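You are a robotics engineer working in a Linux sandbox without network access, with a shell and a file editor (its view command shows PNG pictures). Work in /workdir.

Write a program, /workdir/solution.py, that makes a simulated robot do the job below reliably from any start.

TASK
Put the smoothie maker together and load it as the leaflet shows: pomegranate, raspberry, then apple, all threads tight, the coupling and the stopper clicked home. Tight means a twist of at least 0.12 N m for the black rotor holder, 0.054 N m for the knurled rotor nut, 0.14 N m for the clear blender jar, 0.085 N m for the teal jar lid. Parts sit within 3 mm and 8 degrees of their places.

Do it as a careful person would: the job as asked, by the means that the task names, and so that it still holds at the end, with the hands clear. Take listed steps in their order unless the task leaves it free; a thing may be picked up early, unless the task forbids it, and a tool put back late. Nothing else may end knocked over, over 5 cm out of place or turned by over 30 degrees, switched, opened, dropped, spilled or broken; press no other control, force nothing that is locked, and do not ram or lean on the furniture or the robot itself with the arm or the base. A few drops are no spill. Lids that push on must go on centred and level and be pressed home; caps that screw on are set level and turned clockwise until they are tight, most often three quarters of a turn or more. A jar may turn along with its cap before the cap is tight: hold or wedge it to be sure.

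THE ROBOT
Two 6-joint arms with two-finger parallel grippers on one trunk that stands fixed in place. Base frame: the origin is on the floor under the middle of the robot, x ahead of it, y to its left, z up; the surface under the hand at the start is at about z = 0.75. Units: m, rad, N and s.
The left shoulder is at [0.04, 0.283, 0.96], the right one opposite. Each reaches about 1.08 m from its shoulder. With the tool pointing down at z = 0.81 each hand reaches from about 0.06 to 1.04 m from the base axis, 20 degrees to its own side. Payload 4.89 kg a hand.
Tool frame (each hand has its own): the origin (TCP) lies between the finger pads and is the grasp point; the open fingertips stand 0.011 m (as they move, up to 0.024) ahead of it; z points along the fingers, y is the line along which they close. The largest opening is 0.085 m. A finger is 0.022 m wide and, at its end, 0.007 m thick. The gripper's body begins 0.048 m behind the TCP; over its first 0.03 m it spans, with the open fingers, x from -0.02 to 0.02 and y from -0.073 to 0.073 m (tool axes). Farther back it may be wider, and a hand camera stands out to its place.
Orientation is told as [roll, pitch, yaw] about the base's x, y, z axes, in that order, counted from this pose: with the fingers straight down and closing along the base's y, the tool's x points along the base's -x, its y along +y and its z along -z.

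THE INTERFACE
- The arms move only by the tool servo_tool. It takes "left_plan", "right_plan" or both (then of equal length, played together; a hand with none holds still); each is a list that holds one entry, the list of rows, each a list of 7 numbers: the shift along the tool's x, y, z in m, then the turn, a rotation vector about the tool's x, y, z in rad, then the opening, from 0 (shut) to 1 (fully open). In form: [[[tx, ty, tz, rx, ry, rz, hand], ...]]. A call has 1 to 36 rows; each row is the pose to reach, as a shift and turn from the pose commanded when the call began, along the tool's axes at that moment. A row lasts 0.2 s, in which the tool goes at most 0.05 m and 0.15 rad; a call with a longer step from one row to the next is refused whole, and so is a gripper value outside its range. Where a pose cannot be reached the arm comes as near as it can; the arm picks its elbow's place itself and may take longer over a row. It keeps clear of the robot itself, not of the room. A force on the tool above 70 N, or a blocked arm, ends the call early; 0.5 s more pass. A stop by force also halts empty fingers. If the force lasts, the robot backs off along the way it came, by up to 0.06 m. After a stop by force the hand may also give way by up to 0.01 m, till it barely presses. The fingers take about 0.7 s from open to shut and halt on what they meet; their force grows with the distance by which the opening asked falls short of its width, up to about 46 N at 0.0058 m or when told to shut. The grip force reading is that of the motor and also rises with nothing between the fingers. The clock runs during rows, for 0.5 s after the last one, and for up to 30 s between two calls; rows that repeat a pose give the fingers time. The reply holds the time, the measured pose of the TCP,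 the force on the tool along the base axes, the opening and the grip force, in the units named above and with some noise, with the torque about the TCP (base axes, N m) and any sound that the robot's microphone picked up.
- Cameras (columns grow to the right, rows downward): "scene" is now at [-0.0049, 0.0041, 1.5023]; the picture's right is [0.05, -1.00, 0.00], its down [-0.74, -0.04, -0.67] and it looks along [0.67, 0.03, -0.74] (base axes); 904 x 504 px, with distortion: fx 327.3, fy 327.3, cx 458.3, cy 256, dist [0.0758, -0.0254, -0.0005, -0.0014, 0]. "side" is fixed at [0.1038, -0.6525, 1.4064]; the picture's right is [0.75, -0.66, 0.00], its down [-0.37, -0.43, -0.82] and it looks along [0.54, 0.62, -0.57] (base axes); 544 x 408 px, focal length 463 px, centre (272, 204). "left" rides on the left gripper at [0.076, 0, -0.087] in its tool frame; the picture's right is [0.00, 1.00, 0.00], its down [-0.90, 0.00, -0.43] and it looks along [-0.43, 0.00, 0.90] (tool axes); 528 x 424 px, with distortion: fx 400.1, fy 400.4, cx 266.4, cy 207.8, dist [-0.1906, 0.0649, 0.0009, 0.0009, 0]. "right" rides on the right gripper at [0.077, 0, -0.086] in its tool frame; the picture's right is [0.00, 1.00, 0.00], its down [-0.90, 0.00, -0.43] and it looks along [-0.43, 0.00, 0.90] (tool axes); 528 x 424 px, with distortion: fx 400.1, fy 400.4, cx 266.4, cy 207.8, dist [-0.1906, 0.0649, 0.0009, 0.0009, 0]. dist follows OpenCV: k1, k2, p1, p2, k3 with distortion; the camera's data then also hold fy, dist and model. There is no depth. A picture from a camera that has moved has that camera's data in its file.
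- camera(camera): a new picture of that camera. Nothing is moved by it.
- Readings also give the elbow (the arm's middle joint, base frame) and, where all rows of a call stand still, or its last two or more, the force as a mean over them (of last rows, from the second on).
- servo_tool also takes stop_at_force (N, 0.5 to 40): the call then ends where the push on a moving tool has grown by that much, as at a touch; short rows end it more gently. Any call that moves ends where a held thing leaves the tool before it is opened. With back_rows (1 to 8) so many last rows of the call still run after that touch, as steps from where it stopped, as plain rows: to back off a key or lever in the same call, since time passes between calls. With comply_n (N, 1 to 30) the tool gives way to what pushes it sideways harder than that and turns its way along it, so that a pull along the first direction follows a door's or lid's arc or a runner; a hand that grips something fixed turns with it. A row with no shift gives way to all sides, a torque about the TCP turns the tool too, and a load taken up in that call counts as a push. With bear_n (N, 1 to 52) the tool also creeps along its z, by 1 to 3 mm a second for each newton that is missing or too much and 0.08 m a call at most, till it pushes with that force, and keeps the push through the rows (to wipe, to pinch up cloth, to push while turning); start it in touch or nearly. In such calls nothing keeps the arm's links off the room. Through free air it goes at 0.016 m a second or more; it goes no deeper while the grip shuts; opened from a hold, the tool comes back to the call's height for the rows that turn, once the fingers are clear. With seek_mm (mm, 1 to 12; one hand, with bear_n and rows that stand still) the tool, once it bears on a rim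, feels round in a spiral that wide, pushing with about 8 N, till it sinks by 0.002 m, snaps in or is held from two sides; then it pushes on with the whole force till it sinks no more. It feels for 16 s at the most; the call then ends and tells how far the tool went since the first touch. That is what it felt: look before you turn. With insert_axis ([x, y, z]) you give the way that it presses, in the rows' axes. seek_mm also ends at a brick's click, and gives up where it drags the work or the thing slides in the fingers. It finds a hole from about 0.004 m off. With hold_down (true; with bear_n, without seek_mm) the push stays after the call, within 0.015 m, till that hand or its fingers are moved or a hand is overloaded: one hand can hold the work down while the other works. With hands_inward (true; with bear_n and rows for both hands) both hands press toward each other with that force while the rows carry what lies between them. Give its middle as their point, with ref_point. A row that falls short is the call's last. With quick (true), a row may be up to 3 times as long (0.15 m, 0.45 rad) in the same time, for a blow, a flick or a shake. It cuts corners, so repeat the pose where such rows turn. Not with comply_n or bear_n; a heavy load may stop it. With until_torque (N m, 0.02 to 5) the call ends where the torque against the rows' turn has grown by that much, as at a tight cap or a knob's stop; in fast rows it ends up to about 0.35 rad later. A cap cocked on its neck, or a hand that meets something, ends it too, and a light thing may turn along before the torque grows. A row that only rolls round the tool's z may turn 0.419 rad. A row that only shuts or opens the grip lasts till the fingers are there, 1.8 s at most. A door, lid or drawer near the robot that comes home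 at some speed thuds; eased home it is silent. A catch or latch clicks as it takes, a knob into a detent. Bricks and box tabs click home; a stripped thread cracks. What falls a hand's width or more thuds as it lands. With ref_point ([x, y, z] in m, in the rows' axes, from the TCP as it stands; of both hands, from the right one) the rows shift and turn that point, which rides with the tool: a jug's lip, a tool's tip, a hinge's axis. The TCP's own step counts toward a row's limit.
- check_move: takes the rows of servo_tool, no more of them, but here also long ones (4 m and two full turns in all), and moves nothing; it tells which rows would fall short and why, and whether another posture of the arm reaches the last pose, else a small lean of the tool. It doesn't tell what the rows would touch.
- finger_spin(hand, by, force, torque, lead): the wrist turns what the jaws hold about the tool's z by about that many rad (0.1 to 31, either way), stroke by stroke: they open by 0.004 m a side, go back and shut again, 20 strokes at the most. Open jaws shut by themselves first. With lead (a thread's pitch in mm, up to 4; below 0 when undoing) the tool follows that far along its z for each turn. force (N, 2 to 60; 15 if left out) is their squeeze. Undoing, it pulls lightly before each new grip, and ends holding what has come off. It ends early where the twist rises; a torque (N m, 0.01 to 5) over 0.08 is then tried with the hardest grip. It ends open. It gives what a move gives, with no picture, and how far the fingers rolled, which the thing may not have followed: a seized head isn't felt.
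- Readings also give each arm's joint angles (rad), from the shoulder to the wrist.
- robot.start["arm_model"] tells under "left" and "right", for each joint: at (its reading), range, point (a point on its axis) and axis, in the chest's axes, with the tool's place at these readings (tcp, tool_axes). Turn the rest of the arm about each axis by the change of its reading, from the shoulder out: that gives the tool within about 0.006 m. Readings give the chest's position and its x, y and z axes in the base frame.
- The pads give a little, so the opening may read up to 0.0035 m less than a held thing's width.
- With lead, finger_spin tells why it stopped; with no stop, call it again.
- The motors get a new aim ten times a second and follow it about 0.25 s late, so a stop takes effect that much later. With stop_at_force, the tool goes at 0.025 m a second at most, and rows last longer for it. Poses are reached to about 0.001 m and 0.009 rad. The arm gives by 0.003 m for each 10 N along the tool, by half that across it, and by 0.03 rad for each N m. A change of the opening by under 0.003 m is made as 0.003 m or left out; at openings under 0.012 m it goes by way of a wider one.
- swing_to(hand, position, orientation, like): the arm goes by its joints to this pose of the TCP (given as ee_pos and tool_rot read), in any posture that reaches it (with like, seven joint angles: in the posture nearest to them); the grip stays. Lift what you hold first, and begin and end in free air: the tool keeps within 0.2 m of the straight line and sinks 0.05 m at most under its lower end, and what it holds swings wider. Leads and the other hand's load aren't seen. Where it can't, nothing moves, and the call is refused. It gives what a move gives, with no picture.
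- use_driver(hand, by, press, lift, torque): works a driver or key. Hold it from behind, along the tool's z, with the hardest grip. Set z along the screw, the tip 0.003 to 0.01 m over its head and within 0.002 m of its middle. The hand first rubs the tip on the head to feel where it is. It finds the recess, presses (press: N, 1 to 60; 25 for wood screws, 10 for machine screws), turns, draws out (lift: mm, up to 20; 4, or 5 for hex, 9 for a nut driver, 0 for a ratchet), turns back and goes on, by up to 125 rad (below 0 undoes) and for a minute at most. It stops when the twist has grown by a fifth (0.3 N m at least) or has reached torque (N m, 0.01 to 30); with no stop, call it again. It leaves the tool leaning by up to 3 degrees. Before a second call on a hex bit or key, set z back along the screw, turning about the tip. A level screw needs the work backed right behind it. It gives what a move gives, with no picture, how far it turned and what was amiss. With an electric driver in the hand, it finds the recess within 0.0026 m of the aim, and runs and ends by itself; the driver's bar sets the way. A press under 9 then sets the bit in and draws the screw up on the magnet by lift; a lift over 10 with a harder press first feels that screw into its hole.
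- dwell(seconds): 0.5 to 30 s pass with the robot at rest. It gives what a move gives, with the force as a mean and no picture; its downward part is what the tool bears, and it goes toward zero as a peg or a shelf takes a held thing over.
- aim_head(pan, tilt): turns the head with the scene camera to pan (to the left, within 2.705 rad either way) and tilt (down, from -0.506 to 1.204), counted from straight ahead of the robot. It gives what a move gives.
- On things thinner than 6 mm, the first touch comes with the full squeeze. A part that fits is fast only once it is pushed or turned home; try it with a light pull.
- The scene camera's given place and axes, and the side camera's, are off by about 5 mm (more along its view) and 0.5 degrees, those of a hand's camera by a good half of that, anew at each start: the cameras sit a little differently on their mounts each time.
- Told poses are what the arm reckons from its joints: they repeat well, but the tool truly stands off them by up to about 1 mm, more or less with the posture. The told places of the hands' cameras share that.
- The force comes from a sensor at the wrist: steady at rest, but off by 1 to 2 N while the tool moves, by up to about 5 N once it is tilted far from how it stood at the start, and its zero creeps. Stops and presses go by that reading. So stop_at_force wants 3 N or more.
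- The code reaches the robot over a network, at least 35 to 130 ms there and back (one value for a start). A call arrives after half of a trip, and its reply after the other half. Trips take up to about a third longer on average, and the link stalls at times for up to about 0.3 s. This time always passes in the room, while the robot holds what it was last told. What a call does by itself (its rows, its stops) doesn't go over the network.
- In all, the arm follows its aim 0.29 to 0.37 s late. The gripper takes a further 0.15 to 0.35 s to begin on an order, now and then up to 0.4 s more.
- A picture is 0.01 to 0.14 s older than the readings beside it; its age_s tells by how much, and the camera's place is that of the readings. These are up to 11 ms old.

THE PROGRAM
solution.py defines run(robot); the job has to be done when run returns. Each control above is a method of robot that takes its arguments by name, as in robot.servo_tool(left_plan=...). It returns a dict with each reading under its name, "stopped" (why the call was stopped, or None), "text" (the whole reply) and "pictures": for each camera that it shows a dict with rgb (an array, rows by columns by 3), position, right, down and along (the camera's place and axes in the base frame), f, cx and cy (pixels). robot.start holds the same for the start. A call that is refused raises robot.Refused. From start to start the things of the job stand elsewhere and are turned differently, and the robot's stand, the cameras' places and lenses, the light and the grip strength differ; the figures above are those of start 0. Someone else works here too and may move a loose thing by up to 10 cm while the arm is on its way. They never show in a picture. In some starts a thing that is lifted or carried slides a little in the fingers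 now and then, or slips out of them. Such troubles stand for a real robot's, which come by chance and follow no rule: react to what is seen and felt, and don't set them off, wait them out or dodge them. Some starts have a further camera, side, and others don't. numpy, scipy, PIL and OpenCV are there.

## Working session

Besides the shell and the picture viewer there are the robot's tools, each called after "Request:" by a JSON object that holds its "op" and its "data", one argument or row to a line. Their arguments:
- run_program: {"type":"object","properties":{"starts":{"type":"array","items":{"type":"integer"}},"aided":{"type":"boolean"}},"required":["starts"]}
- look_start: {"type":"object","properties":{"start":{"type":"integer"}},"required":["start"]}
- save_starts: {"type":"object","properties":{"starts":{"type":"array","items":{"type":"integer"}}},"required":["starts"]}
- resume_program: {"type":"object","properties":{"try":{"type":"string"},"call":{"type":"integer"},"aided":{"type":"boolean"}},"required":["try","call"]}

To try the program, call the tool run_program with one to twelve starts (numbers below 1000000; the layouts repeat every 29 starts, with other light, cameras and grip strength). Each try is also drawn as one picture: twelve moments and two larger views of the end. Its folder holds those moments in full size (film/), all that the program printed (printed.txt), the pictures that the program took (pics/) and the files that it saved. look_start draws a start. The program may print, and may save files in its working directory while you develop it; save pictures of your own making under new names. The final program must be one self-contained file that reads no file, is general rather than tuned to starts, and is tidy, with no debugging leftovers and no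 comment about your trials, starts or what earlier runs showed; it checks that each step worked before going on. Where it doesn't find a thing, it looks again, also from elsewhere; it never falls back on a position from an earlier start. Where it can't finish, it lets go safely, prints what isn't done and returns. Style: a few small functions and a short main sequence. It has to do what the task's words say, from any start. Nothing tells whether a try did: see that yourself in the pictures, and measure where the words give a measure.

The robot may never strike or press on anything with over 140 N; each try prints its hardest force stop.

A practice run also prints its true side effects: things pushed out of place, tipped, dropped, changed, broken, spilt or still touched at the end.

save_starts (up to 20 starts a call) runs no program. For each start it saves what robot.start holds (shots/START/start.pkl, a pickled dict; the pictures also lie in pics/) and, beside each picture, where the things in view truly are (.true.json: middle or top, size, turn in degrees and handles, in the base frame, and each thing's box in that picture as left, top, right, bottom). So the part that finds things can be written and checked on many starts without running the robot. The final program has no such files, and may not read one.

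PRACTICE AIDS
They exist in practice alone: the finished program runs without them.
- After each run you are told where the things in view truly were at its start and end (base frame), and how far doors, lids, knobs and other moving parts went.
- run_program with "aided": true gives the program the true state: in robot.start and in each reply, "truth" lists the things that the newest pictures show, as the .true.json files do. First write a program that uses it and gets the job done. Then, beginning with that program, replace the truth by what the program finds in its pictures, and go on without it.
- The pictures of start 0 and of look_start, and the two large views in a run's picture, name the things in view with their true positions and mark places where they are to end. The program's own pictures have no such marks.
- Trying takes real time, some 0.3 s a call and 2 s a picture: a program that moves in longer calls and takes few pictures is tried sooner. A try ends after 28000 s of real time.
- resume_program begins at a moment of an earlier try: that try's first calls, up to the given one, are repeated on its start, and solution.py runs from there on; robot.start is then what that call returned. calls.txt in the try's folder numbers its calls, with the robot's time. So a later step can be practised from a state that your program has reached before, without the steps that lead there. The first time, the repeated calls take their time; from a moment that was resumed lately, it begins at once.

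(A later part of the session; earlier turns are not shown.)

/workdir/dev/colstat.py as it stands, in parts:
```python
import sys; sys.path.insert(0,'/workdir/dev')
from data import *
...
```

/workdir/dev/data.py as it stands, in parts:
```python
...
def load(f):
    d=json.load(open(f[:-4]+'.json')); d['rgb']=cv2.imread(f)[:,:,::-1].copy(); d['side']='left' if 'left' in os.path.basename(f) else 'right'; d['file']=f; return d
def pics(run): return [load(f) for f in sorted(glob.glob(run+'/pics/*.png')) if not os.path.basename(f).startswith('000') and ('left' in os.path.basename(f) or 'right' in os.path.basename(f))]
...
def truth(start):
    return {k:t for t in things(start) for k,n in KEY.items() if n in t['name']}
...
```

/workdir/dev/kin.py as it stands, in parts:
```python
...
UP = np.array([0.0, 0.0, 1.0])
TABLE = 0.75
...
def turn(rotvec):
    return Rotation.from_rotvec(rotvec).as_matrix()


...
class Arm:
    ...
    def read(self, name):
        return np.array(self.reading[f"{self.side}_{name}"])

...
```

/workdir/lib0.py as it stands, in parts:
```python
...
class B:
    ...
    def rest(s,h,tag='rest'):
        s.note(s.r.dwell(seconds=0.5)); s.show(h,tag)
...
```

View /workdir/v/a.png

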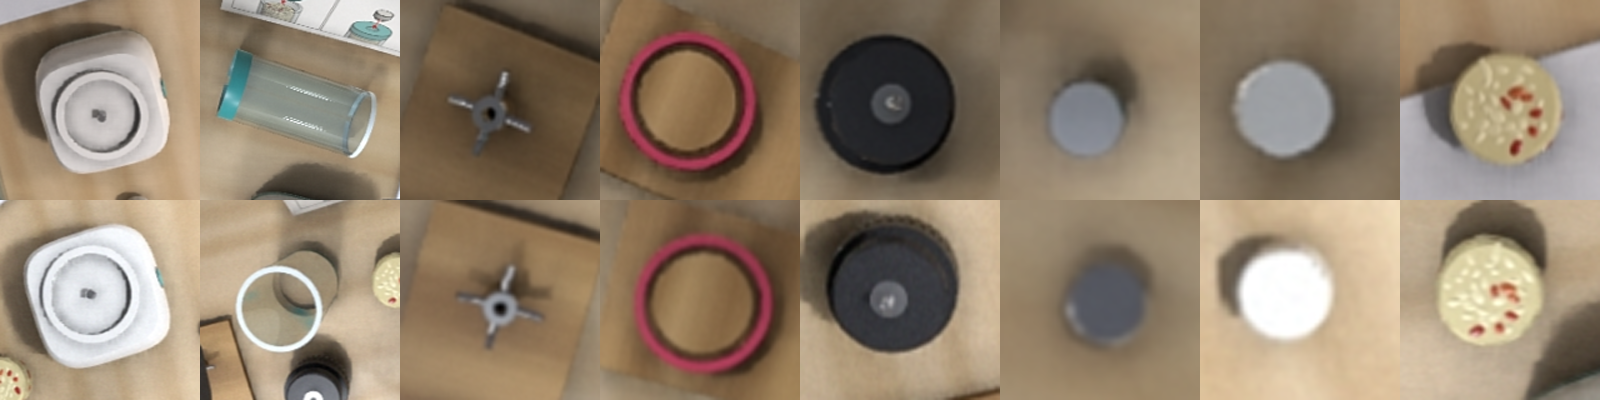

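```bash
cd /workdir; cat > dev/see.py <<'EOF'
from kin import *
#---
# Middle and half-width of each colour as (brightness, redness, yellowness), relative to the table's wood.
COLOURS = {
    "wood": ((-0.1, 0.0, 0.03), (1.0, 0.05, 0.15)),
    "neutral": ((0.1, 0.0, -0.25), (0.9, 0.12, 0.12)),
    "white": ((0.4, 0.0, -0.24), (0.55, 0.12, 0.11)),
    "steel": ((-0.4, 0.0, -0.27), (0.6, 0.1, 0.12)),
    "black": ((-1.3, 0.0, -0.29), (0.85, 0.15, 0.17)),
    "glass": ((0.0, -0.1, -0.13), (0.8, 0.07, 0.14)),
    "orange": ((-0.4, 0.13, 0.65), (1.0, 0.3, 0.36)),
    "teal": ((-0.3, -0.8, -0.23), (1.2, 0.55, 0.25)),
    "pink": ((-0.4, 1.15, -0.52), (0.7, 0.65, 0.3)),
    "red": ((-1.1, 0.95, -0.33), (0.65, 0.6, 0.25)),
    "cream": ((0.1, -0.1, 0.03), (0.7, 0.06, 0.2)),
}


def drum(radius, low, high):
    angle = np.arange(32) * np.pi / 16
    return np.array([(radius * np.cos(a), radius * np.sin(a), z) for a in angle for z in (low, high)])


def block(x, y, z):
    return np.array(list(itertools.product(x, y, z)), float)


def housing():
    corners = drum(0.026, 0.0, 0.064)
    return corners + np.sign(corners.round(6)) * [1, 1, 0] * (0.029 - 0.09 * corners[:, 2:])


class Part:
    """A thing of the job: convex pieces of known colour about its axis, and where its foot is."""

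    def __init__(self, name, pieces, hole=None, sides=0):
        self.name, self.pieces, self.hole, self.sides = name, pieces, hole, sides
        corners = np.vstack([points for _, points in pieces])
        self.radius, self.height = corners[:, 0].max(), corners[:, 2].max()
        self.foot, self.axes = None, np.eye(3)

    def middle(self):
        return self.foot + self.axes[:, 2] * self.height / 2

    def attitudes(self, lying=False):
        if lying:
            return [turn(UP * yaw) @ turn([0, np.pi / 2, 0]) for yaw in np.arange(24) * np.pi / 12]
        return [turn(UP * k * np.pi / 12) for k in range(6 if self.sides else 1)]


def kit():
    return [
        Part("base", [("neutral", housing()), ("neutral", drum(0.035, 0.06, 0.076))], sides=4),
        Part("coupling", [("orange", drum(0.0102, 0, 0.014))]),
        Part("holder", [("black", drum(0.0294, 0, 0.025)), ("black", drum(0.024, 0, 0.038)), ("black", drum(0.002, 0, 0.055))]),
        Part("ring", [("pink", drum(0.0294, 0, 0.005))], hole=drum(0.0228, 0.003, 0.003)),
        Part("rotor", [("steel", drum(0.0065, 0, 0.01)), ("steel", block((-0.02, 0.02), (-0.002, 0.002), (0.003, 0.007))),
                       ("steel", block((-0.002, 0.002), (-0.02, 0.02), (0.003, 0.007)))], sides=4),
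        Part("nut", [("steel", drum(0.0104, 0, 0.012))]),
        Part("jar", [("teal", drum(0.0294, 0, 0.014)), ("glass", drum(0.0285, 0.014, 0.122))]),
        Part("pomegranate", [("red", drum(0.023, 0, 0.026))]),
        Part("raspberry", [("pink", drum(0.023, 0, 0.026))]),
        Part("apple", [("cream", drum(0.023, 0, 0.026))]),
        Part("lid", [("teal", drum(0.0255, 0, 0.007)), ("teal", drum(0.0295, 0.007, 0.021))]),
        Part("stopper", [("white", drum(0.0095, 0, 0.007)), ("white", drum(0.0125, 0.007, 0.018))]),
    ]


class Eye:
    """What is learnt about a hand's camera: how it sits on its mount, and how the table looks in it."""

    def __init__(self):
        self.mount, self.wood = np.zeros(6), np.zeros(3)

    def balance(self, views):
        tones = np.vstack([view.tones[::4, ::4].reshape(-1, 3) for view in views])
        self.wood = np.median(tones[(np.abs(tones - [5.0, 0.0, 0.32]) < [1.0, 0.15, 0.2]).all(1)], axis=0)


class View:
    def __init__(self, picture, eye):
        self.eye, self.lens = eye, picture
        self.position = np.array(picture["position"])
        self.axes = np.array([picture["right"], picture["down"], picture["along"]])
        r, g, b = cv2.split(np.log(cv2.GaussianBlur(picture["rgb"].astype(np.float32), (0, 0), 0.8) + 8))
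        self.tones = np.dstack([(r + g + b) / 3, r - g - 0.6 * (g - b), g - b])

    def project(self, points):
        q = (points - self.position) @ self.axes.T @ turn(self.eye.mount[3:]) - self.eye.mount[:3]
        xy = np.clip(q[..., :2] / np.maximum(q[..., 2:], 1e-3), -1.2, 1.2)
        k1, k2, p1, p2 = self.lens["dist"][:4]
        r2 = (xy ** 2).sum(-1, keepdims=True)
        xy = xy * (1 + k1 * r2 + k2 * r2 ** 2 + 2 * xy @ [[p2], [p1]]) + r2 * [p2, p1]
        return xy * [self.lens["f"], self.lens["fy"]] + [self.lens["cx"], self.lens["cy"]]

    def shows(self, pixels, margin=0):
        rows, columns = self.tones.shape[:2]
        aside = np.abs(pixels[..., 0] - columns / 2) + margin
        low = pixels[..., 1] + margin
        return (aside < columns / 2) & (pixels[..., 1] > margin) & (low < np.where(aside < 115, rows, 270))

    def likeness(self, colour):
        middle, width = np.float32(COLOURS[colour])
        off = (((self.tones - np.float32(self.eye.wood) - middle) / width) ** 2).sum(-1)
        return 1 / (1 + off ** 3)

    def stencils(self, part, middle, axes):
        """The part's outline per colour, centred on its middle: positive inside, negative just outside."""
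        def outline(points):
            return self.project((points - UP * part.height / 2) @ axes.T + middle) - self.project(middle)

        band = int(1.6 / np.linalg.norm(middle - self.position)) + 2
        half = int(min(max(np.abs(outline(points)).max() for _, points in part.pieces), 250)) + band + 2
        masks = {colour: np.zeros((2 * half + 1,) * 2, np.uint8) for colour, _ in part.pieces}
        for colour, points in part.pieces + [(None, part.hole)] * (part.hole is not None):
            hull = cv2.convexHull(np.int32(np.round((outline(points) + half) * 16)))
            for mask in [masks[colour]] if colour else masks.values():
                cv2.fillConvexPoly(mask, hull, 255 if colour else 0, cv2.LINE_AA, 4)
        for colour, mask in masks.items():
            inside = np.float32(mask) / 255
            around = cv2.dilate(inside, cv2.getStructuringElement(cv2.MORPH_ELLIPSE, (2 * band + 1,) * 2)) - inside
            yield colour, cv2.GaussianBlur(inside / max(inside.sum(), 1) - around / max(around.sum(), 1), (0, 0), 1.2)

    def agreement(self, part, spots, axes, typical):
        """How well the picture shows the part with its middle at each spot, and whether it could show it."""
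        pixels = self.project(spots)
        seen = self.shows(pixels, 250 * part.radius / np.linalg.norm(typical - self.position))
        if not seen.any():
            return np.zeros(seen.shape), seen
        maps = [cv2.filter2D(self.likeness(colour), -1, stencil, borderType=cv2.BORDER_CONSTANT)
                for colour, stencil in self.stencils(part, typical, axes)]
        return ndimage.map_coordinates(np.mean(maps, 0), [pixels[..., 1], pixels[..., 0]], order=1) * seen, seen
EOF
cat > dev/t1.py <<'EOF'
import sys,time; sys.path.insert(0,'/workdir/dev')
from data import *
from see import *
def views(run):
    P=pics(run); E={s:Eye() for s in('left','right')}; V=[View(d,E[d['side']]) for d in P]
    for s in E: E[s].balance([v for v in V if v.eye is E[s]])
    return V
if __name__=='__main__':
    V=views('runs/026_start'+sys.argv[1]); t=[]
    for i in (2,3,8,10):
        v=V[i]; row=[v.lens['rgb']]+[np.uint8(255*v.likeness(c))[...,None].repeat(3,2) for c in sys.argv[2].split(',')]
        t.append(np.hstack(row))
    im=np.vstack(t); s=1600/im.shape[1]; cv2.imwrite('v/a.png',cv2.resize(im[:,:,::-1],None,fx=s,fy=s,interpolation=cv2.INTER_AREA))
EOF
python3 dev/t1.py 3 wood,steel,white,glass,cream
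```

```text
(no output)
```

View /workdir/v/a.png

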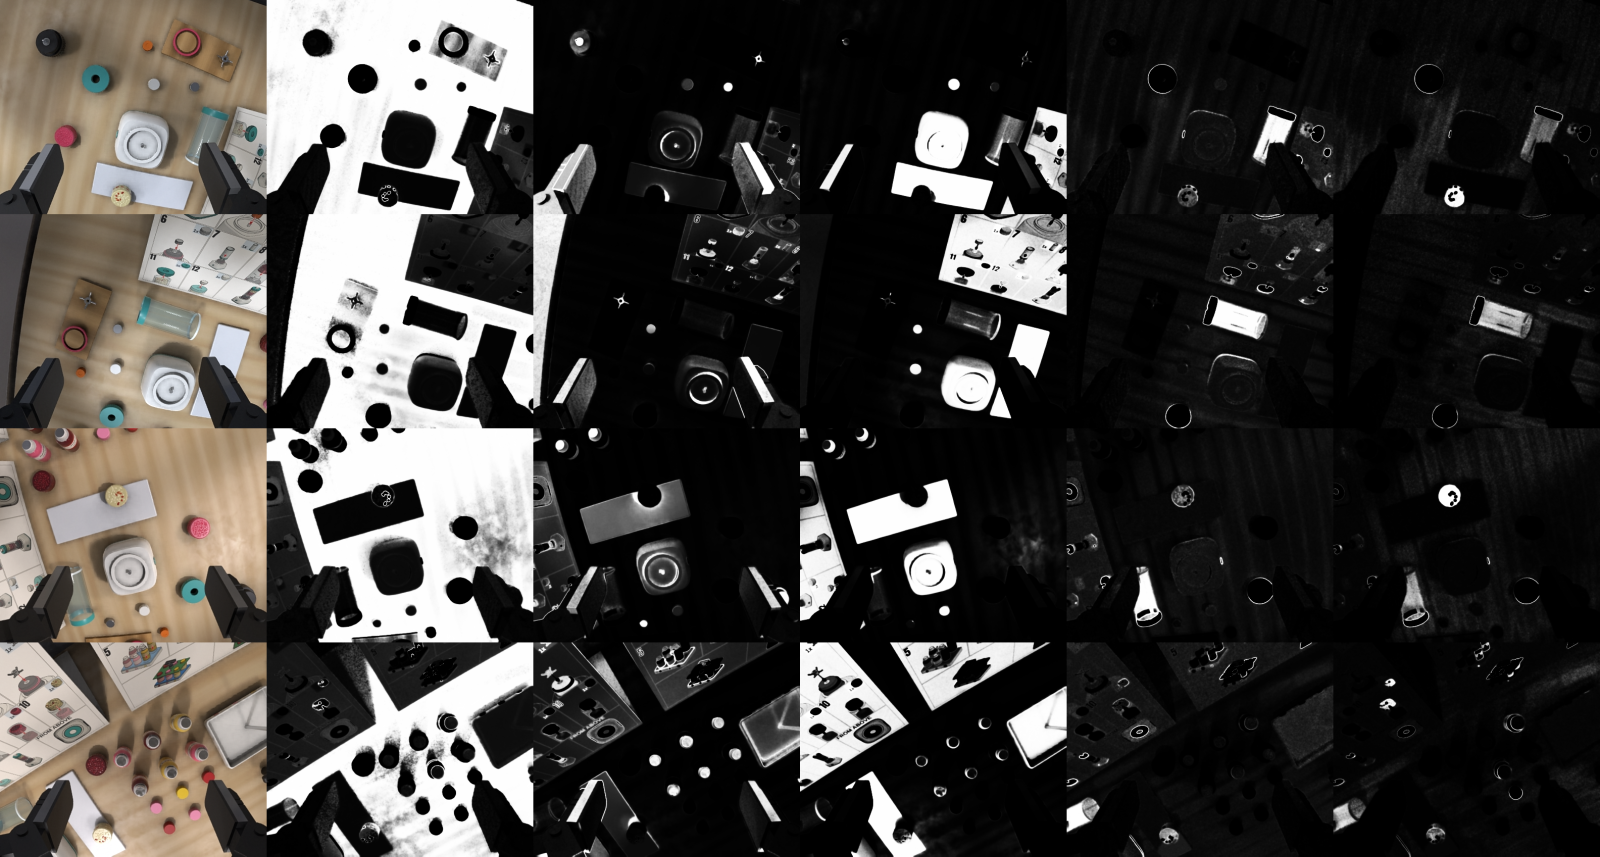

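```bash
cd /workdir; python3 - <<'EOF'
s=open('dev/see.py').read()
i=s.index('    def likeness(self, colour):'); j=s.index('    def stencils')
s=s[:i]+'''    def likeness(self, colour, window=np.s_[:]):
        middle, width = np.float32(COLOURS[colour])
        off = (((self.tones[window] - np.float32(self.eye.wood) - middle) / width) ** 2).sum(-1)
        return 1 / (1 + off ** 3)

'''+s[j:]
i=s.index('        maps = [cv2.filter2D')
s=s[:i]+'''        stencils = list(self.stencils(part, typical, axes))
        half = len(stencils[0][1]) // 2 + 2
        (left, top), (right, bottom) = np.int32(np.maximum(pixels[seen].min(0) - half, 0)), np.int32(pixels[seen].max(0) + half)
        maps = [cv2.filter2D(self.likeness(colour, np.s_[top:bottom, left:right]), -1, stencil) for colour, stencil in stencils]
        return ndimage.map_coordinates(np.mean(maps, 0), [pixels[..., 1] - top, pixels[..., 0] - left], order=1) * seen, seen


def lattice(middle, reach, step):
    x, y = (np.arange(-r, r + step / 2, step) for r in np.broadcast_to(reach, 2))
    return middle + np.stack(np.meshgrid(x, y, 0.0, indexing="ij"), -1)[:, :, 0]


def evidence(part, views, spots, axes, typical=None):
    """The agreement of all views that could show the part; spots that few views cover count less."""
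    under = [np.append(view.position[:2], spots[0, 0, 2]) for view in views]
    scores, seen = zip(*(view.agreement(part, spots, axes, below if typical is None else typical) for view, below in zip(views, under)))
    return np.sum(scores, 0) / (np.sum(seen, 0) + 0.1 * (len(views) > 2) + 1e-6)


def fit(part, views, middle, attitudes, reach, heights=None):
    """The best score, middle and axes of the part near a guess."""
    best = (-1.0, middle, attitudes[0])
    for axes, z in itertools.product(attitudes, heights or [middle[2]]):
        spots = lattice(np.append(middle[:2], z), reach, reach / 30)
        score = evidence(part, views, spots, axes, np.append(middle[:2], z))
        best = max(best, (score.max(), spots.reshape(-1, 3)[score.argmax()], axes), key=lambda found: found[0])
    return best


def candidates(part, views, z, attitudes, count=4):
    spots = lattice(np.array([0.75, 0.0, z]), (0.45, 0.55), 0.003)
    score = np.max([evidence(part, views, spots, axes) for axes in attitudes], 0)
    peaks = np.flatnonzero(score == ndimage.maximum_filter(score, 15))
    return spots.reshape(-1, 3)[peaks[np.argsort(-score.flat[peaks])[:count]]]
'''
open('dev/see.py','w').write(s)
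EOF
cat > dev/t2.py <<'EOF'
import sys,time; sys.path.insert(0,'/workdir/dev')
from t1 import *
for run in sys.argv[1:]:
    st=int(run.split('start')[1]); T=truth(st); V=views(run); t0=time.time(); o=f'{st}: '
    for part in kit():
        t=T[part.name]; c=np.array(t['centre']); lying=t.get('tilt',0)>60
        A=part.attitudes(lying); z=TABLE+(part.radius if lying else part.height/2)+(0.016 if part.name in('ring','rotor') else 0)
        R=sorted([fit(part,V,m,A,0.012) for m in candidates(part,V,z,A[::2])],key=lambda r:-r[0])
        e=np.linalg.norm((R[0][1]-c)[:2])*1000
        o+=f"{part.name[:4]} {'!!' if e>8 else ''}{e:.0f}|{R[0][0]*100:.0f}/{R[1][0]*100:.0f} "
    print(o,f'{time.time()-t0:.0f}s',flush=True)
EOF
python3 dev/t2.py runs/026_*
```

```text
11: base 1|70/43 coup 0|63/6 hold 1|60/28 ring 1|38/7 roto !!625|27/26 nut 2|37/37 jar 4|48/18 pome 4|59/15 rasp 2|59/17 appl 4|59/17 lid 2|59/20 stop 2|56/37  16s
14: base 4|65/53 coup 3|58/8 hold 2|49/30 ring 3|34/9 roto !!201|32/29 nut 3|46/46 jar !!241|27/11 pome 3|46/17 rasp 5|76/28 appl 4|41/19 lid 1|70/17 stop 3|68/35  7s
19: base 2|80/42 coup 3|59/5 hold 2|58/32 ring 4|38/7 roto !!622|34/34 nut 2|54/51 jar 3|51/21 pome 1|45/18 rasp 1|75/20 appl 3|50/19 lid 2|60/17 stop 2|68/35  16s
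21: base 1|75/45 coup 1|62/6 hold 4|61/22 ring 2|49/11 roto !!686|34/33 nut 3|61/52 jar 5|66/30 pome 4|61/16 rasp 3|55/32 appl 5|47/24 lid 1|61/23 stop 5|48/32  15s
23: base 1|78/46 coup 3|65/5 hold 1|61/26 ring 1|50/9 roto !!696|35/32 nut !!237|61/52 jar 2|57/18 pome 2|40/17 rasp 1|74/24 appl 1|51/26 lid 2|71/26 stop 1|68/35  15s
26: base 4|73/44 coup 3|55/7 hold 4|48/26 ring 5|38/9 roto !!653|30/28 nut !!477|46/43 jar 5|53/22 pome 2|65/20 rasp 7|68/31 appl 3|42/15 lid 3|62/20 stop 5|61/34  14s
28: base 2|75/42 coup 1|63/7 hold 4|66/42 ring 2|45/10 roto !!629|35/35 nut !!469|56/52 jar 3|55/27 pome 2|63/20 rasp 1|69/21 appl 2|59/15 lid 1|68/20 stop 2|64/34  15s
3: base 3|76/47 coup 3|60/6 hold 5|55/30 ring 6|41/6 roto !!656|31/30 nut !!583|52/49 jar 3|54/25 pome 3|65/17 rasp 3|59/15 appl 3|46/19 lid 4|63/22 stop 4|61/43  15s
4: base 0|80/45 coup 0|61/6 hold 0|61/35 ring 1|43/9 roto 1|34/28 nut 1|40/36 jar 2|47/22 pome 1|58/19 rasp 1|69/21 appl 0|57/19 lid 1|71/21 stop 1|59/37  14s
5: base 1|75/46 coup 2|53/5 hold 1|57/45 ring 2|50/11 roto !!732|31/31 nut 2|57/48 jar 2|51/28 pome 3|66/21 rasp 2|68/20 appl 3|49/20 lid 1|75/28 stop 0|58/32  14s
7: base 3|73/45 coup 3|59/5 hold 2|64/21 ring 3|46/11 roto !!715|37/34 nut !!490|58/57 jar 4|51/19 pome 2|69/17 rasp 1|71/16 appl 2|48/21 lid 2|66/24 stop 2|63/32  15s
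8: base 3|81/42 coup 4|60/6 hold 4|57/24 ring 4|38/10 roto !!626|37/36 nut !!398|62/54 jar 5|45/20 pome 6|71/17 rasp 5|73/23 appl 2|59/13 lid 3|69/26 stop 4|67/31  16s
```

```bash
cd /workdir; cat > dev/see.py <<'EOF'
from kin import *
#---
# Middle and half-width of each colour as (brightness, redness, yellowness), relative to the table's wood.
COLOURS = {
    "wood": ((-0.1, 0.0, 0.0), (1.0, 0.05, 0.13)),
    "board": ((-0.3, 0.0, 0.19), (0.8, 0.06, 0.11)),
    "timber": ((-0.2, 0.0, 0.08), (1.1, 0.06, 0.2)),
    "neutral": ((0.1, 0.0, -0.25), (0.9, 0.12, 0.12)),
    "white": ((0.4, 0.0, -0.24), (0.55, 0.12, 0.11)),
    "steel": ((-0.4, 0.0, -0.27), (0.6, 0.1, 0.12)),
    "black": ((-1.3, 0.0, -0.29), (0.85, 0.15, 0.17)),
    "glass": ((0.0, -0.1, -0.13), (0.8, 0.07, 0.14)),
    "orange": ((-0.4, 0.13, 0.65), (1.0, 0.3, 0.36)),
    "teal": ((-0.3, -0.8, -0.23), (1.2, 0.55, 0.25)),
    "pink": ((-0.4, 1.15, -0.52), (0.7, 0.65, 0.3)),
    "red": ((-1.1, 0.95, -0.33), (0.65, 0.6, 0.25)),
    "cream": ((0.1, -0.1, 0.03), (0.7, 0.06, 0.2)),
}


def drum(radius, low, high):
    angle = np.arange(32) * np.pi / 16
    return np.array([(radius * np.cos(a), radius * np.sin(a), z) for a in angle for z in (low, high)])


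def block(x, y, low, high):
    return np.array(list(itertools.product((-x, x), (-y, y), (low, high))))


def housing():
    corners = drum(0.026, 0.0, 0.064)
    return corners + np.sign(corners.round(6)) * [1, 1, 0] * (0.029 - 0.09 * corners[:, 2:])


class Part:
    """A thing on the table: convex pieces of known colour, and where its middle is and how it lies."""

    def __init__(self, name, pieces, top=None, turns=1, floors=(0.0,), apart=False):
        corners = np.vstack([points for _, points in pieces])
        self.name, self.turns, self.floors, self.apart = name, turns, floors, apart
        self.radius, self.height = corners[:, 1].max(), corners[:, 2].max()
        self.pieces, self.top = ([(colour, points - UP * self.height / 2) for colour, points in p] for p in (pieces, top or pieces))
        self.middle, self.axes = None, np.eye(3)

    def standing(self):
        return [turn(UP * k * np.pi / 12) for k in range(self.turns)]

    def rests(self, lying):
        """The attitudes and the heights of the middle in which it can come to rest."""
        if lying:
            return [turn(UP * k * np.pi / 12) @ turn([0, np.pi / 2, 0]) for k in range(24)], [TABLE + self.radius]
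        return self.standing(), [TABLE + floor + self.height / 2 for floor in self.floors]


def kit():
    puck, plate = drum(0.023, 0, 0.026), (0.0, 0.007)
    return {part.name: part for part in [
        Part("base", [("neutral", housing()), ("neutral", drum(0.035, 0.06, 0.076))], turns=6),
        Part("coupling", [("orange", drum(0.0102, 0, 0.014))]),
        Part("holder", [("black", drum(0.0294, 0, 0.025)), ("black", drum(0.024, 0, 0.038)), ("black", drum(0.002, 0, 0.055))]),
        Part("ring", [("pink", drum(0.0294, 0, 0.005)), (None, drum(0.0228, 0.003, 0.003))], floors=(0.016, 0.0)),
        Part("rotor", [("steel", drum(0.0065, 0, 0.01)), ("steel", block(0.02, 0.002, 0.003, 0.007)),
                       ("steel", block(0.002, 0.02, 0.003, 0.007))], turns=6, floors=(0.016, 0.0), apart=True),
        Part("nut", [("steel", drum(0.0104, 0, 0.012))], apart=True),
        Part("jar", [("teal", drum(0.0294, 0, 0.014)), ("glass", drum(0.0285, 0.014, 0.122))],
             top=[("white", drum(0.0294, 0.118, 0.122)), (None, drum(0.0255, 0.121, 0.121))]),
        Part("pomegranate", [("red", puck)], floors=plate),
        Part("raspberry", [("pink", puck)], floors=plate),
        Part("apple", [("cream", puck)], floors=plate),
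        Part("lid", [("teal", drum(0.0255, 0, 0.007)), ("teal", drum(0.0295, 0.007, 0.021))]),
        Part("stopper", [("white", drum(0.0095, 0, 0.007)), ("white", drum(0.0125, 0.007, 0.018))], apart=True),
        Part("plate", [("white", block(0.12, 0.0425, 0, 0.007))], turns=12),
        Part("board", [("board", block(0.085, 0.04, 0, 0.006))], turns=12),
    ]}


class Eye:
    """What is learnt about a hand's camera: how it sits on its mount, and how the table looks in it."""

    def __init__(self):
        self.mount, self.wood = np.zeros(6), np.zeros(3)

    def balance(self, views):
        tones = np.vstack([view.tones[::4, ::4].reshape(-1, 3) for view in views])
        self.wood = np.median(tones[(np.abs(tones - [5.0, 0.0, 0.32]) < [1.0, 0.15, 0.2]).all(1)], axis=0)


class View:
    def __init__(self, picture, eye):
        self.eye, self.lens = eye, picture
        self.position = np.array(picture["position"])
        self.axes = np.array([picture["right"], picture["down"], picture["along"]])
        r, g, b = cv2.split(np.log(cv2.GaussianBlur(picture["rgb"].astype(np.float32), (0, 0), 0.8) + 8))
        self.tones = np.dstack([(r + g + b) / 3, r - g - 0.6 * (g - b), g - b])

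    def project(self, points):
        q = (points - self.position) @ self.axes.T @ turn(self.eye.mount[3:]) - self.eye.mount[:3]
        xy = np.clip(q[..., :2] / np.maximum(q[..., 2:], 1e-3), -1.2, 1.2)
        k1, k2, p1, p2 = self.lens["dist"][:4]
        r2 = (xy ** 2).sum(-1, keepdims=True)
        xy = xy * (1 + k1 * r2 + k2 * r2 ** 2 + 2 * xy @ [[p2], [p1]]) + r2 * [p2, p1]
        return xy * [self.lens["f"], self.lens["fy"]] + [self.lens["cx"], self.lens["cy"]]

    def shows(self, pixels, margin=0):
        """Whether these pixels lie in the picture and clear of the open fingers."""
        rows, columns = self.tones.shape[:2]
        aside = np.abs(pixels[..., 0] - columns / 2) + margin
        low = pixels[..., 1] + margin
        return (aside < columns / 2) & (pixels[..., 1] > margin) & (low < np.where(aside < 125, rows, 270))

    def likeness(self, colour, window=np.s_[:]):
        middle, width = np.float32(COLOURS[colour])
        off = (((self.tones[window] - np.float32(self.eye.wood) - middle) / width) ** 2).sum(-1)
        return 1 / (1 + off ** 3)

    def stencils(self, part, middle, axes):
        """The part's outline per colour, centred on its middle: positive inside, negative just outside."""
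        pieces = [(colour, self.project(points @ axes.T + middle) - self.project(middle))
                  for colour, points in (part.top if axes[2, 2] > 0.7 else part.pieces)]
        band = int(1.6 / np.linalg.norm(middle - self.position)) + 2
        half = int(min(max(np.abs(outline).max() for _, outline in pieces), 250)) + band + 2
        masks = {colour: np.zeros((2 * half + 1,) * 2, np.uint8) for colour, _ in pieces if colour}
        for colour, outline in pieces:
            hull = cv2.convexHull(np.int32(np.round((outline + half) * 16)))
            cv2.fillConvexPoly(masks[colour or pieces[0][0]], hull, 255 if colour else 0, cv2.LINE_AA, 4)
        for colour, mask in masks.items():
            inside = np.float32(mask) / 255
            around = cv2.dilate(inside, cv2.getStructuringElement(cv2.MORPH_ELLIPSE, (2 * band + 1,) * 2)) - inside
            yield colour, cv2.GaussianBlur(inside / max(inside.sum(), 1) - around / max(around.sum(), 1), (0, 0), 1.2)

    def agreement(self, part, spots, axes, typical):
        """How well the picture shows the part with its middle at each spot, and whether it could show it."""
        pixels = self.project(spots)
        seen = self.shows(pixels, min(250 * part.radius / np.linalg.norm(typical - self.position), 30))
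        if not seen.any():
            return np.zeros(seen.shape), seen
        stencils = list(self.stencils(part, typical, axes))
        half = len(stencils[0][1]) // 2 + 2
        left, top, right, bottom = np.int32([*np.maximum(pixels[seen].min(0) - half, 0), *pixels[seen].max(0) + half])
        window = np.s_[top:bottom, left:right]
        score = np.mean([cv2.filter2D(self.likeness(colour, window), -1, stencil) for colour, stencil in stencils], 0)
        if part.apart and typical[2] < TABLE + 0.025:
            score = np.sqrt(score.clip(0) * cv2.filter2D(self.likeness("timber", window), -1, -stencils[0][1]).clip(0))
        return ndimage.map_coordinates(score, [pixels[..., 1] - top, pixels[..., 0] - left], order=1) * seen, seen


def lattice(middle, reach, step):
    x, y = (np.arange(-r, r + step / 2, step) for r in np.broadcast_to(reach, 2))
    return middle + np.stack(np.meshgrid(x, y, 0.0, indexing="ij"), -1)[:, :, 0]


def evidence(part, views, spots, axes, typical=None):
    """The mean agreement of the views that could show the part; what few of many views cover counts less."""
    scores, seen = zip(*(view.agreement(part, spots, axes, np.append(view.position[:2], spots[0, 0, 2]) if typical is None else typical)
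                         for view in views))
    return np.sum(scores, 0) / (np.sum(seen, 0) + (0.4 if len(views) > 4 else 1e-6))


def fit(part, views, guess, attitudes, heights, reach=0.012):
    """The best score, middle and axes of the part near a guess."""
    best = (-1.0, guess, attitudes[0])
    for axes, z in itertools.product(attitudes, heights):
        spots = lattice(np.append(guess[:2], z), reach, reach / 40)
        score = evidence(part, views, spots, axes, np.append(guess[:2], z))
        best = max(best, (score.max(), spots.reshape(-1, 3)[score.argmax()], axes), key=lambda found: found[0])
    return best


def search(part, views, lying, taken=()):
    """The best score, middle and axes of the part anywhere on the table, away from the places taken."""
    attitudes, heights = part.rests(lying)
    spots = lattice(np.array([0.75, 0.0, heights[0]]), (0.45, 0.55), 0.003)
    score = np.max([evidence(part, views, spots, axes) for axes in attitudes[::2]], 0)
    for other in taken:
        score[np.linalg.norm((spots - other.middle)[..., :2], axis=-1) < other.radius] = 0
    peaks = np.flatnonzero(score == ndimage.maximum_filter(score, 15))
    guesses = spots.reshape(-1, 3)[peaks[np.argsort(-score.flat[peaks])[:3]]]
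    return max((fit(part, views, guess, attitudes, heights) for guess in guesses), key=lambda found: found[0])


def calibrate(eyes, sightings):
    """Finds how the cameras sit on their mounts from (part, views) pairs: all views must put a part in one place."""
    marks = []
    for k, (part, views) in enumerate(sightings):
        for view in views:
            score, middle, _ = fit(part, [view], part.middle, [part.axes], [part.middle[2]], 0.016)
            marks += [(k, view, view.project(middle))] * int(score > 0.35)
    places = np.array([part.middle for part, _ in sightings])
    loose = np.array([[0.05, 0.05, 0.004 if len(part.floors) > 1 else 0.0003] for part, _ in sightings])
    spread = np.concatenate([np.tile(np.repeat([0.003, 0.006], 3), len(eyes)), loose.ravel()])

    def misses(x):
        values = x * spread
        for eye, mount in zip(eyes, values[:6 * len(eyes)].reshape(-1, 6)):
            eye.mount = mount
        shifted = places + values[6 * len(eyes):].reshape(-1, 3)
        return np.concatenate([x] + [(view.project(shifted[k]) - pixel) / 0.7 for k, view, pixel in marks])

    misses(optimize.least_squares(misses, np.zeros(len(spread)), loss="soft_l1").x)
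EOF
cat > dev/t2.py <<'EOF'
import sys,time; sys.path.insert(0,'/workdir/dev')
from t1 import *
import pickle
for run in sys.argv[1:]:
    st=int(run.split('start')[1]); T=truth(st); V=views(run); t0=time.time(); o=f'{st}: '; K=kit()
    S=[]
    for n in ('coupling','lid','raspberry','pomegranate','holder','stopper'):
        p=K[n]; s,p.middle,p.axes=search(p,V,False); S.append((p,V))
    E=list({id(v.eye):v.eye for v in V}.values()); calibrate(E,S); taken=[]
    for n in ('base','coupling','lid','raspberry','pomegranate','apple','ring','holder','stopper','jar','nut','rotor','plate','board'):
        part=K[n]; R=[search(part,V,ly,taken if n not in('plate','board') else ()) for ly in ([False,True] if n=='jar' else [False])]
        s,part.middle,part.axes=max(R,key=lambda r:r[0]); taken.append(part)
        s2=search(part,V,part.axes[2,2]<0.5,taken)[0]
        if n in T:
            d=(part.middle-np.array(T[n]['centre']))*1000; e=np.hypot(*d[:2])
            o+=f"{n[:4]} {'!!' if e>8 else ''}{e:.0f}{'z%.0f'%d[2] if abs(d[2])>1.5 and n!='board' else ''}|{s*100:.0f}/{s2*100:.0f} "
        else: o+=f"{n[:4]} ?|{s*100:.0f}/{s2*100:.0f} "
    pickle.dump((K,[e.mount for e in E]),open(f'/tmp/k{st}.pkl','wb'))
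    print(o,f'{time.time()-t0:.0f}s',flush=True)
EOF
R=(runs/026_*); (OMP_NUM_THREADS=1 python3 dev/t2.py ${R[@]:0:6} > /tmp/a.txt &  OMP_NUM_THREADS=1 python3 dev/t2.py ${R[@]:6} > /tmp/b.txt; wait); cat /tmp/a.txt /tmp/b.txt
```

```text
11: base 0|72/39 coup 1|62/62 lid 0|61/22 rasp 1|59/33 pome 1z-5|62/37 appl 1|55/23 ring 1|45/6 hold 0|61/18 stop 0|61/30 jar 3|47/28 nut 0|42/28 roto 0|35/19 plat ?|67/53 boar ?|45/30  53s
14: base 2|66/45 coup 1|63/63 lid 2|71/19 rasp 1|70/49 pome 1z7|46/31 appl 1|52/21 ring 1|44/7 hold 1|49/23 stop 0|61/29 jar !!245z-32|17/16 nut 2|55/32 roto !!203z-16|34/30 plat ?|58/41 boar 1|42/35  53s
19: base 0|74/38 coup 0|62/62 lid 1|57/17 rasp 2|68/20 pome 1|43/36 appl 2|53/33 ring 2|46/5 hold 3|58/25 stop 0|61/30 jar 1|44/22 nut 2|56/25 roto 2|38/22 plat ?|71/52 boar ?|41/28  49s
21: base 1|68/43 coup 2|59/59 lid 1|59/20 rasp 0|59/30 pome 1z-5|58/14 appl 1|55/18 ring 2|49/9 hold 2|53/17 stop 1|57/30 jar 1|52/28 nut 2|59/35 roto 1|34/23 plat 1|72/52 boar ?|40/30  49s
23: base 0|74/39 coup 1|63/63 lid 1|67/22 rasp 1|66/23 pome 1|38/26 appl 1z7|52/26 ring 1|47/7 hold 1|57/21 stop 1|64/29 jar 1|45/25 nut 2|45/38 roto 1|37/24 plat ?|75/57 boar ?|45/29  50s
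26: base 2|70/41 coup 0|61/61 lid 1|66/19 rasp 3|63/34 pome 1|58/16 appl 2|45/24 ring 2|46/8 hold 2|48/21 stop 2|60/30 jar 3|53/30 nut 2|49/28 roto 1|37/22 plat ?|75/58 boar ?|42/30  49s
28: base 0|65/38 coup 1|63/63 lid 1|67/19 rasp 1|65/40 pome 2|59/15 appl 2z3|52/41 ring 1|47/8 hold 2|62/33 stop 1|63/29 jar 2|51/30 nut 1|43/36 roto 2|39/23 plat ?|75/56 boar ?|42/31  54s
3: base 2|74/41 coup 1|66/66 lid 2|69/22 rasp 2|59/14 pome 1|62/14 appl 1|53/19 ring 2|47/6 hold 2|56/24 stop 2|63/29 jar 1|48/27 nut 1|54/31 roto !!89z-16|34/33 plat ?|66/50 boar 4|38/34  50s
4: base 1|75/41 coup 1|60/60 lid 0|67/18 rasp 1|66/20 pome 2|56/16 appl 3z7|55/34 ring 1|40/4 hold 1|59/27 stop 0|62/30 jar 1|46/27 nut 0|40/30 roto 0|38/18 plat ?|76/58 boar ?|32/27  50s
5: base 2|71/39 coup 1|59/59 lid 0|71/25 rasp 2z-6|65/48 pome 1z-7|63/17 appl 1|55/28 ring 1|46/9 hold 1|53/36 stop 1|60/28 jar 1|44/29 nut 1|54/35 roto 1|38/22 plat 3|64/53 boar ?|53/33  50s
7: base 2|68/41 coup 0|59/59 lid 1|66/22 rasp 0|67/15 pome 1|65/16 appl 2|49/26 ring 1|49/9 hold 2|61/20 stop 1|62/30 jar 3|48/27 nut 2|52/38 roto 1|36/25 plat ?|69/57 boar ?|39/31  49s
8: base 0|69/41 coup 0|62/62 lid 1|69/23 rasp 3z-4|66/44 pome 3z-7|64/43 appl 1|57/31 ring 1|44/8 hold 2|50/19 stop 2|63/30 jar 2|43/27 nut 2|50/30 roto 1|37/22 plat 2|66/54 boar ?|47/32  50s
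```

```bash
cd /workdir; python3 - <<'EOF'
s=open('dev/see.py').read()
i=s.index('    def stencils('); j=s.index('def lattice')
s=s[:i]+'''    def stencils(self, pieces, centre):
        """The outline of the pieces per colour, about their centre: positive inside, negative just outside."""
        pieces = [(colour, self.project(points + centre) - self.project(centre)) for colour, points in pieces]
        band = int(1.6 / np.linalg.norm(centre - self.position)) + 2
        half = int(min(max(np.abs(outline).max() for _, outline in pieces), 250)) + band + 2
        masks = {colour: np.zeros((2 * half + 1,) * 2, np.uint8) for colour, _ in pieces if colour}
        for colour, outline in pieces:
            fill(masks[colour or pieces[0][0]], outline + half, 255 if colour else 0)
        for colour, mask in masks.items():
            inside = np.float32(mask) / 255
            around = grow(inside, band) - inside
            yield colour, cv2.GaussianBlur(inside / max(inside.sum(), 1) - around / max(around.sum(), 1), (0, 0), 1.2)

    def agreement(self, part, spots, axes, typical):
        """How well the picture shows the part with its middle at each spot, and whether it could show it."""
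        pieces = [(colour, points @ axes.T) for colour, points in (part.top if axes[2, 2] > 0.7 else part.pieces)]
        rise = UP * pieces[0][1][:, 2].mean()
        pixels = self.project(spots + rise)
        seen = self.shows(pixels, min(250 * part.radius / np.linalg.norm(typical - self.position), 30))
        if not seen.any():
            return np.zeros(seen.shape), seen
        stencils = list(self.stencils([(colour, points - rise) for colour, points in pieces], typical + rise))
        half = len(stencils[0][1]) // 2 + 2
        left, top, right, bottom = np.int32([*np.maximum(pixels[seen].min(0) - half, 0), *pixels[seen].max(0) + half])
        window = np.s_[top:bottom, left:right]
        score = np.mean([cv2.filter2D(self.likeness(colour, window), -1, stencil) for colour, stencil in stencils], 0)
        if part.apart and typical[2] < TABLE + 0.025:
            score = np.sqrt(score.clip(0) * cv2.filter2D(self.likeness("timber", window), -1, -stencils[0][1]).clip(0))
        return sample(score, pixels - [left, top]) * seen, seen


def fill(image, points, value):
    smooth = cv2.LINE_AA if image.dtype == np.uint8 else cv2.LINE_8
    return cv2.fillConvexPoly(image, cv2.convexHull(np.int32(np.round(points * 16))), value, smooth, 4)


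def grow(image, radius, how=cv2.MORPH_DILATE):
    return cv2.morphologyEx(image, how, cv2.getStructuringElement(cv2.MORPH_ELLIPSE, (2 * radius + 1,) * 2))


def sample(image, pixels):
    return ndimage.map_coordinates(image, [pixels[..., 1], pixels[..., 0]], order=1)


'''+s[j:]
i=s.index('def search('); j=s.index('def calibrate')
s=s[:i]+'''def refine(part, views, guess, axes, heights):
    """As fit, and with the turn about the vertical found to a degree or two where that matters."""
    score, guess, axes = fit(part, views, guess, [axes], heights)
    for step in (0.09, 0.03) if part.turns > 1 or axes[2, 2] < 0.7 else ():
        score, guess, axes = fit(part, views, guess, [turn(UP * k * step) @ axes for k in (-1, 0, 1)], [guess[2]], 0.008)
    return score, guess, axes


def search(part, views, lying, taken=()):
    """The best score, middle and axes of the part anywhere on the table, away from the things taken."""
    attitudes, heights = part.rests(lying)
    spots = lattice(np.array([0.75, 0.0, heights[0]]), (0.45, 0.55), 0.004)
    score = np.max([evidence(part, views, spots, axes) for axes in attitudes[::2]], 0)
    for other in taken:
        score[np.linalg.norm((spots - other.middle)[..., :2], axis=-1) < other.radius + 0.008] = 0
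    peaks = np.flatnonzero(score == ndimage.maximum_filter(score, 13))
    guesses = spots.reshape(-1, 3)[peaks[np.argsort(-score.flat[peaks])[:3]]]
    _, middle, axes = max((fit(part, views, guess, attitudes, heights[:1]) for guess in guesses), key=lambda found: found[0])
    return refine(part, views, middle, axes, heights)


'''+s[j:]
s=s.replace('''    "board": ((-0.3, 0.0, 0.19), (0.8, 0.06, 0.11)),\n''','')
s=s.replace('''Part("board", [("board", block(0.085, 0.04, 0, 0.006))], turns=12),''','''Part("board", [("timber", block(0.088, 0.04, 0, 0.014))]),''')
s=s.replace('''    def standing(self):
        return [turn(UP * k * np.pi / 12) for k in range(self.turns)]
''','''    def solids(self):
        return [points @ self.axes.T + self.middle for colour, points in self.pieces if colour]
''').replace("return self.standing(), [TABLE","return [turn(UP * k * np.pi / 12) for k in range(self.turns)], [TABLE")
open('dev/see.py','w').write(s)
EOF
cat > dev/bench.py <<'EOF'
from see import *
#---
class Bench:
    """A map of the table: where it is bare, and how high the things stand that are no part of the job."""

    CELL = 0.002
    SPOTS = lattice(np.array([0.7, 0.0, TABLE]), (0.6, 0.8), CELL)

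    def __init__(self, views, things):
        bare, odd, white = np.zeros((3, *self.SPOTS.shape[:2]), bool)
        for view in views:
            pixels = view.project(self.SPOTS)
            known = np.zeros(view.tones.shape[:2], np.float32)
            for solid in (solid for thing in things for solid in thing.solids()):
                fill(known, view.project(solid), 1)
            seen = view.shows(pixels, 2)
            unknown = seen & (sample(grow(known, 5), pixels) < 0.5)
            bare |= seen & (sample(view.likeness("wood"), pixels) > 0.5)
            white |= unknown & (sample(view.likeness("white"), pixels) > 0.5)
            odd |= unknown
        wood = np.argwhere(grow(np.uint8(bare), 5, cv2.MORPH_OPEN))[:, ::-1]
        self.top = fill(np.zeros(bare.shape, np.float32), wood, 1) > 0
        clutter = grow(np.uint8(odd & ~bare), 2, cv2.MORPH_OPEN) > 0
        self.heights = np.float32(np.where(self.top & clutter, 0.085, 0.02 * ~self.top))
        # Wide white things are the leaflets, which lean back from their front edges.
        sheets = grow(grow(np.uint8(clutter & white), 8, cv2.MORPH_CLOSE), 14, cv2.MORPH_OPEN) > 0
        rows = np.arange(len(sheets))[:, None]
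        depth = (rows - np.maximum.accumulate(rows * ~sheets)) * self.CELL
        slope = np.float32(np.minimum(0.01 + 2.0 * depth, 0.28) * sheets)
        self.heights = np.maximum(self.heights * ~grow(np.uint8(sheets), 3).astype(bool), cv2.dilate(slope, np.ones((5, 15))))

    @classmethod
    def cells(cls, points):
        return (points[..., 1::-1] - cls.SPOTS[0, 0, 1::-1]) / cls.CELL

    def with_things(self, things):
        heights = self.heights.copy()
        for solid in (solid for thing in things for solid in thing.solids()):
            heights = np.maximum(heights, fill(np.zeros_like(heights), self.cells(solid), solid[:, 2].max() - TABLE))
        return heights
EOF
cat > dev/t3.py <<'EOF'
import sys,time; sys.path.insert(0,'/workdir/dev')
from t1 import *
from bench import *
import pickle
tiles=[]
for run in sys.argv[1:]:
    st=int(run.split('start')[1]); T=truth(st); V=views(run); K0,M=pickle.load(open(f'/tmp/k{st}.pkl','rb')); K=kit()
    for e,m in zip(list({id(v.eye):v.eye for v in V}.values()),M): e.mount=m
    for n in K: K[n].middle,K[n].axes=K0[n].middle,K0[n].axes
    if st==14: s,K['jar'].middle,K['jar'].axes=search(K['jar'],V,False); print(s,K['jar'].middle)
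    if st in(3,14): s,K['rotor'].middle,K['rotor'].axes=search(K['rotor'],V,False,[K['nut']]); print(s,K['rotor'].middle)
    for n in('plate','jar','base'): s,K[n].middle,K[n].axes=refine(K[n],V,K[n].middle,K[n].axes,[K[n].middle[2]])
    d=K['rotor'].middle-K['ring'].middle; K['board'].axes=turn(UP*np.arctan2(d[1],d[0])); K['board'].middle=np.append((K['ring'].middle+d/2)[:2],TABLE+0.007)
    B=Bench(V,K.values()); H=B.with_things(K.values())
    im=cv2.applyColorMap(np.uint8(np.sqrt(H/0.28)*255),cv2.COLORMAP_JET)[::-1,::-1][30:560,130:700].copy(); cv2.putText(im,str(st),(5,25),0,1,(255,255,255),2); tiles.append(cv2.resize(im,None,fx=0.7,fy=0.7))
cv2.imwrite('v/a.png',np.vstack([np.hstack(tiles[i:i+4]) for i in range(0,len(tiles),4)]))
EOF
time python3 dev/t3.py runs/026_*
```

```text
0.438279335697492 [ 0.8914 -0.0306  0.811 ]
0.3011598832467023 [0.8409 0.0912 0.771 ]
0.34592514010992914 [0.903  0.2104 0.771 ]
real	0m29.950s
user	0m28.779s
sys	0m0.537s
```

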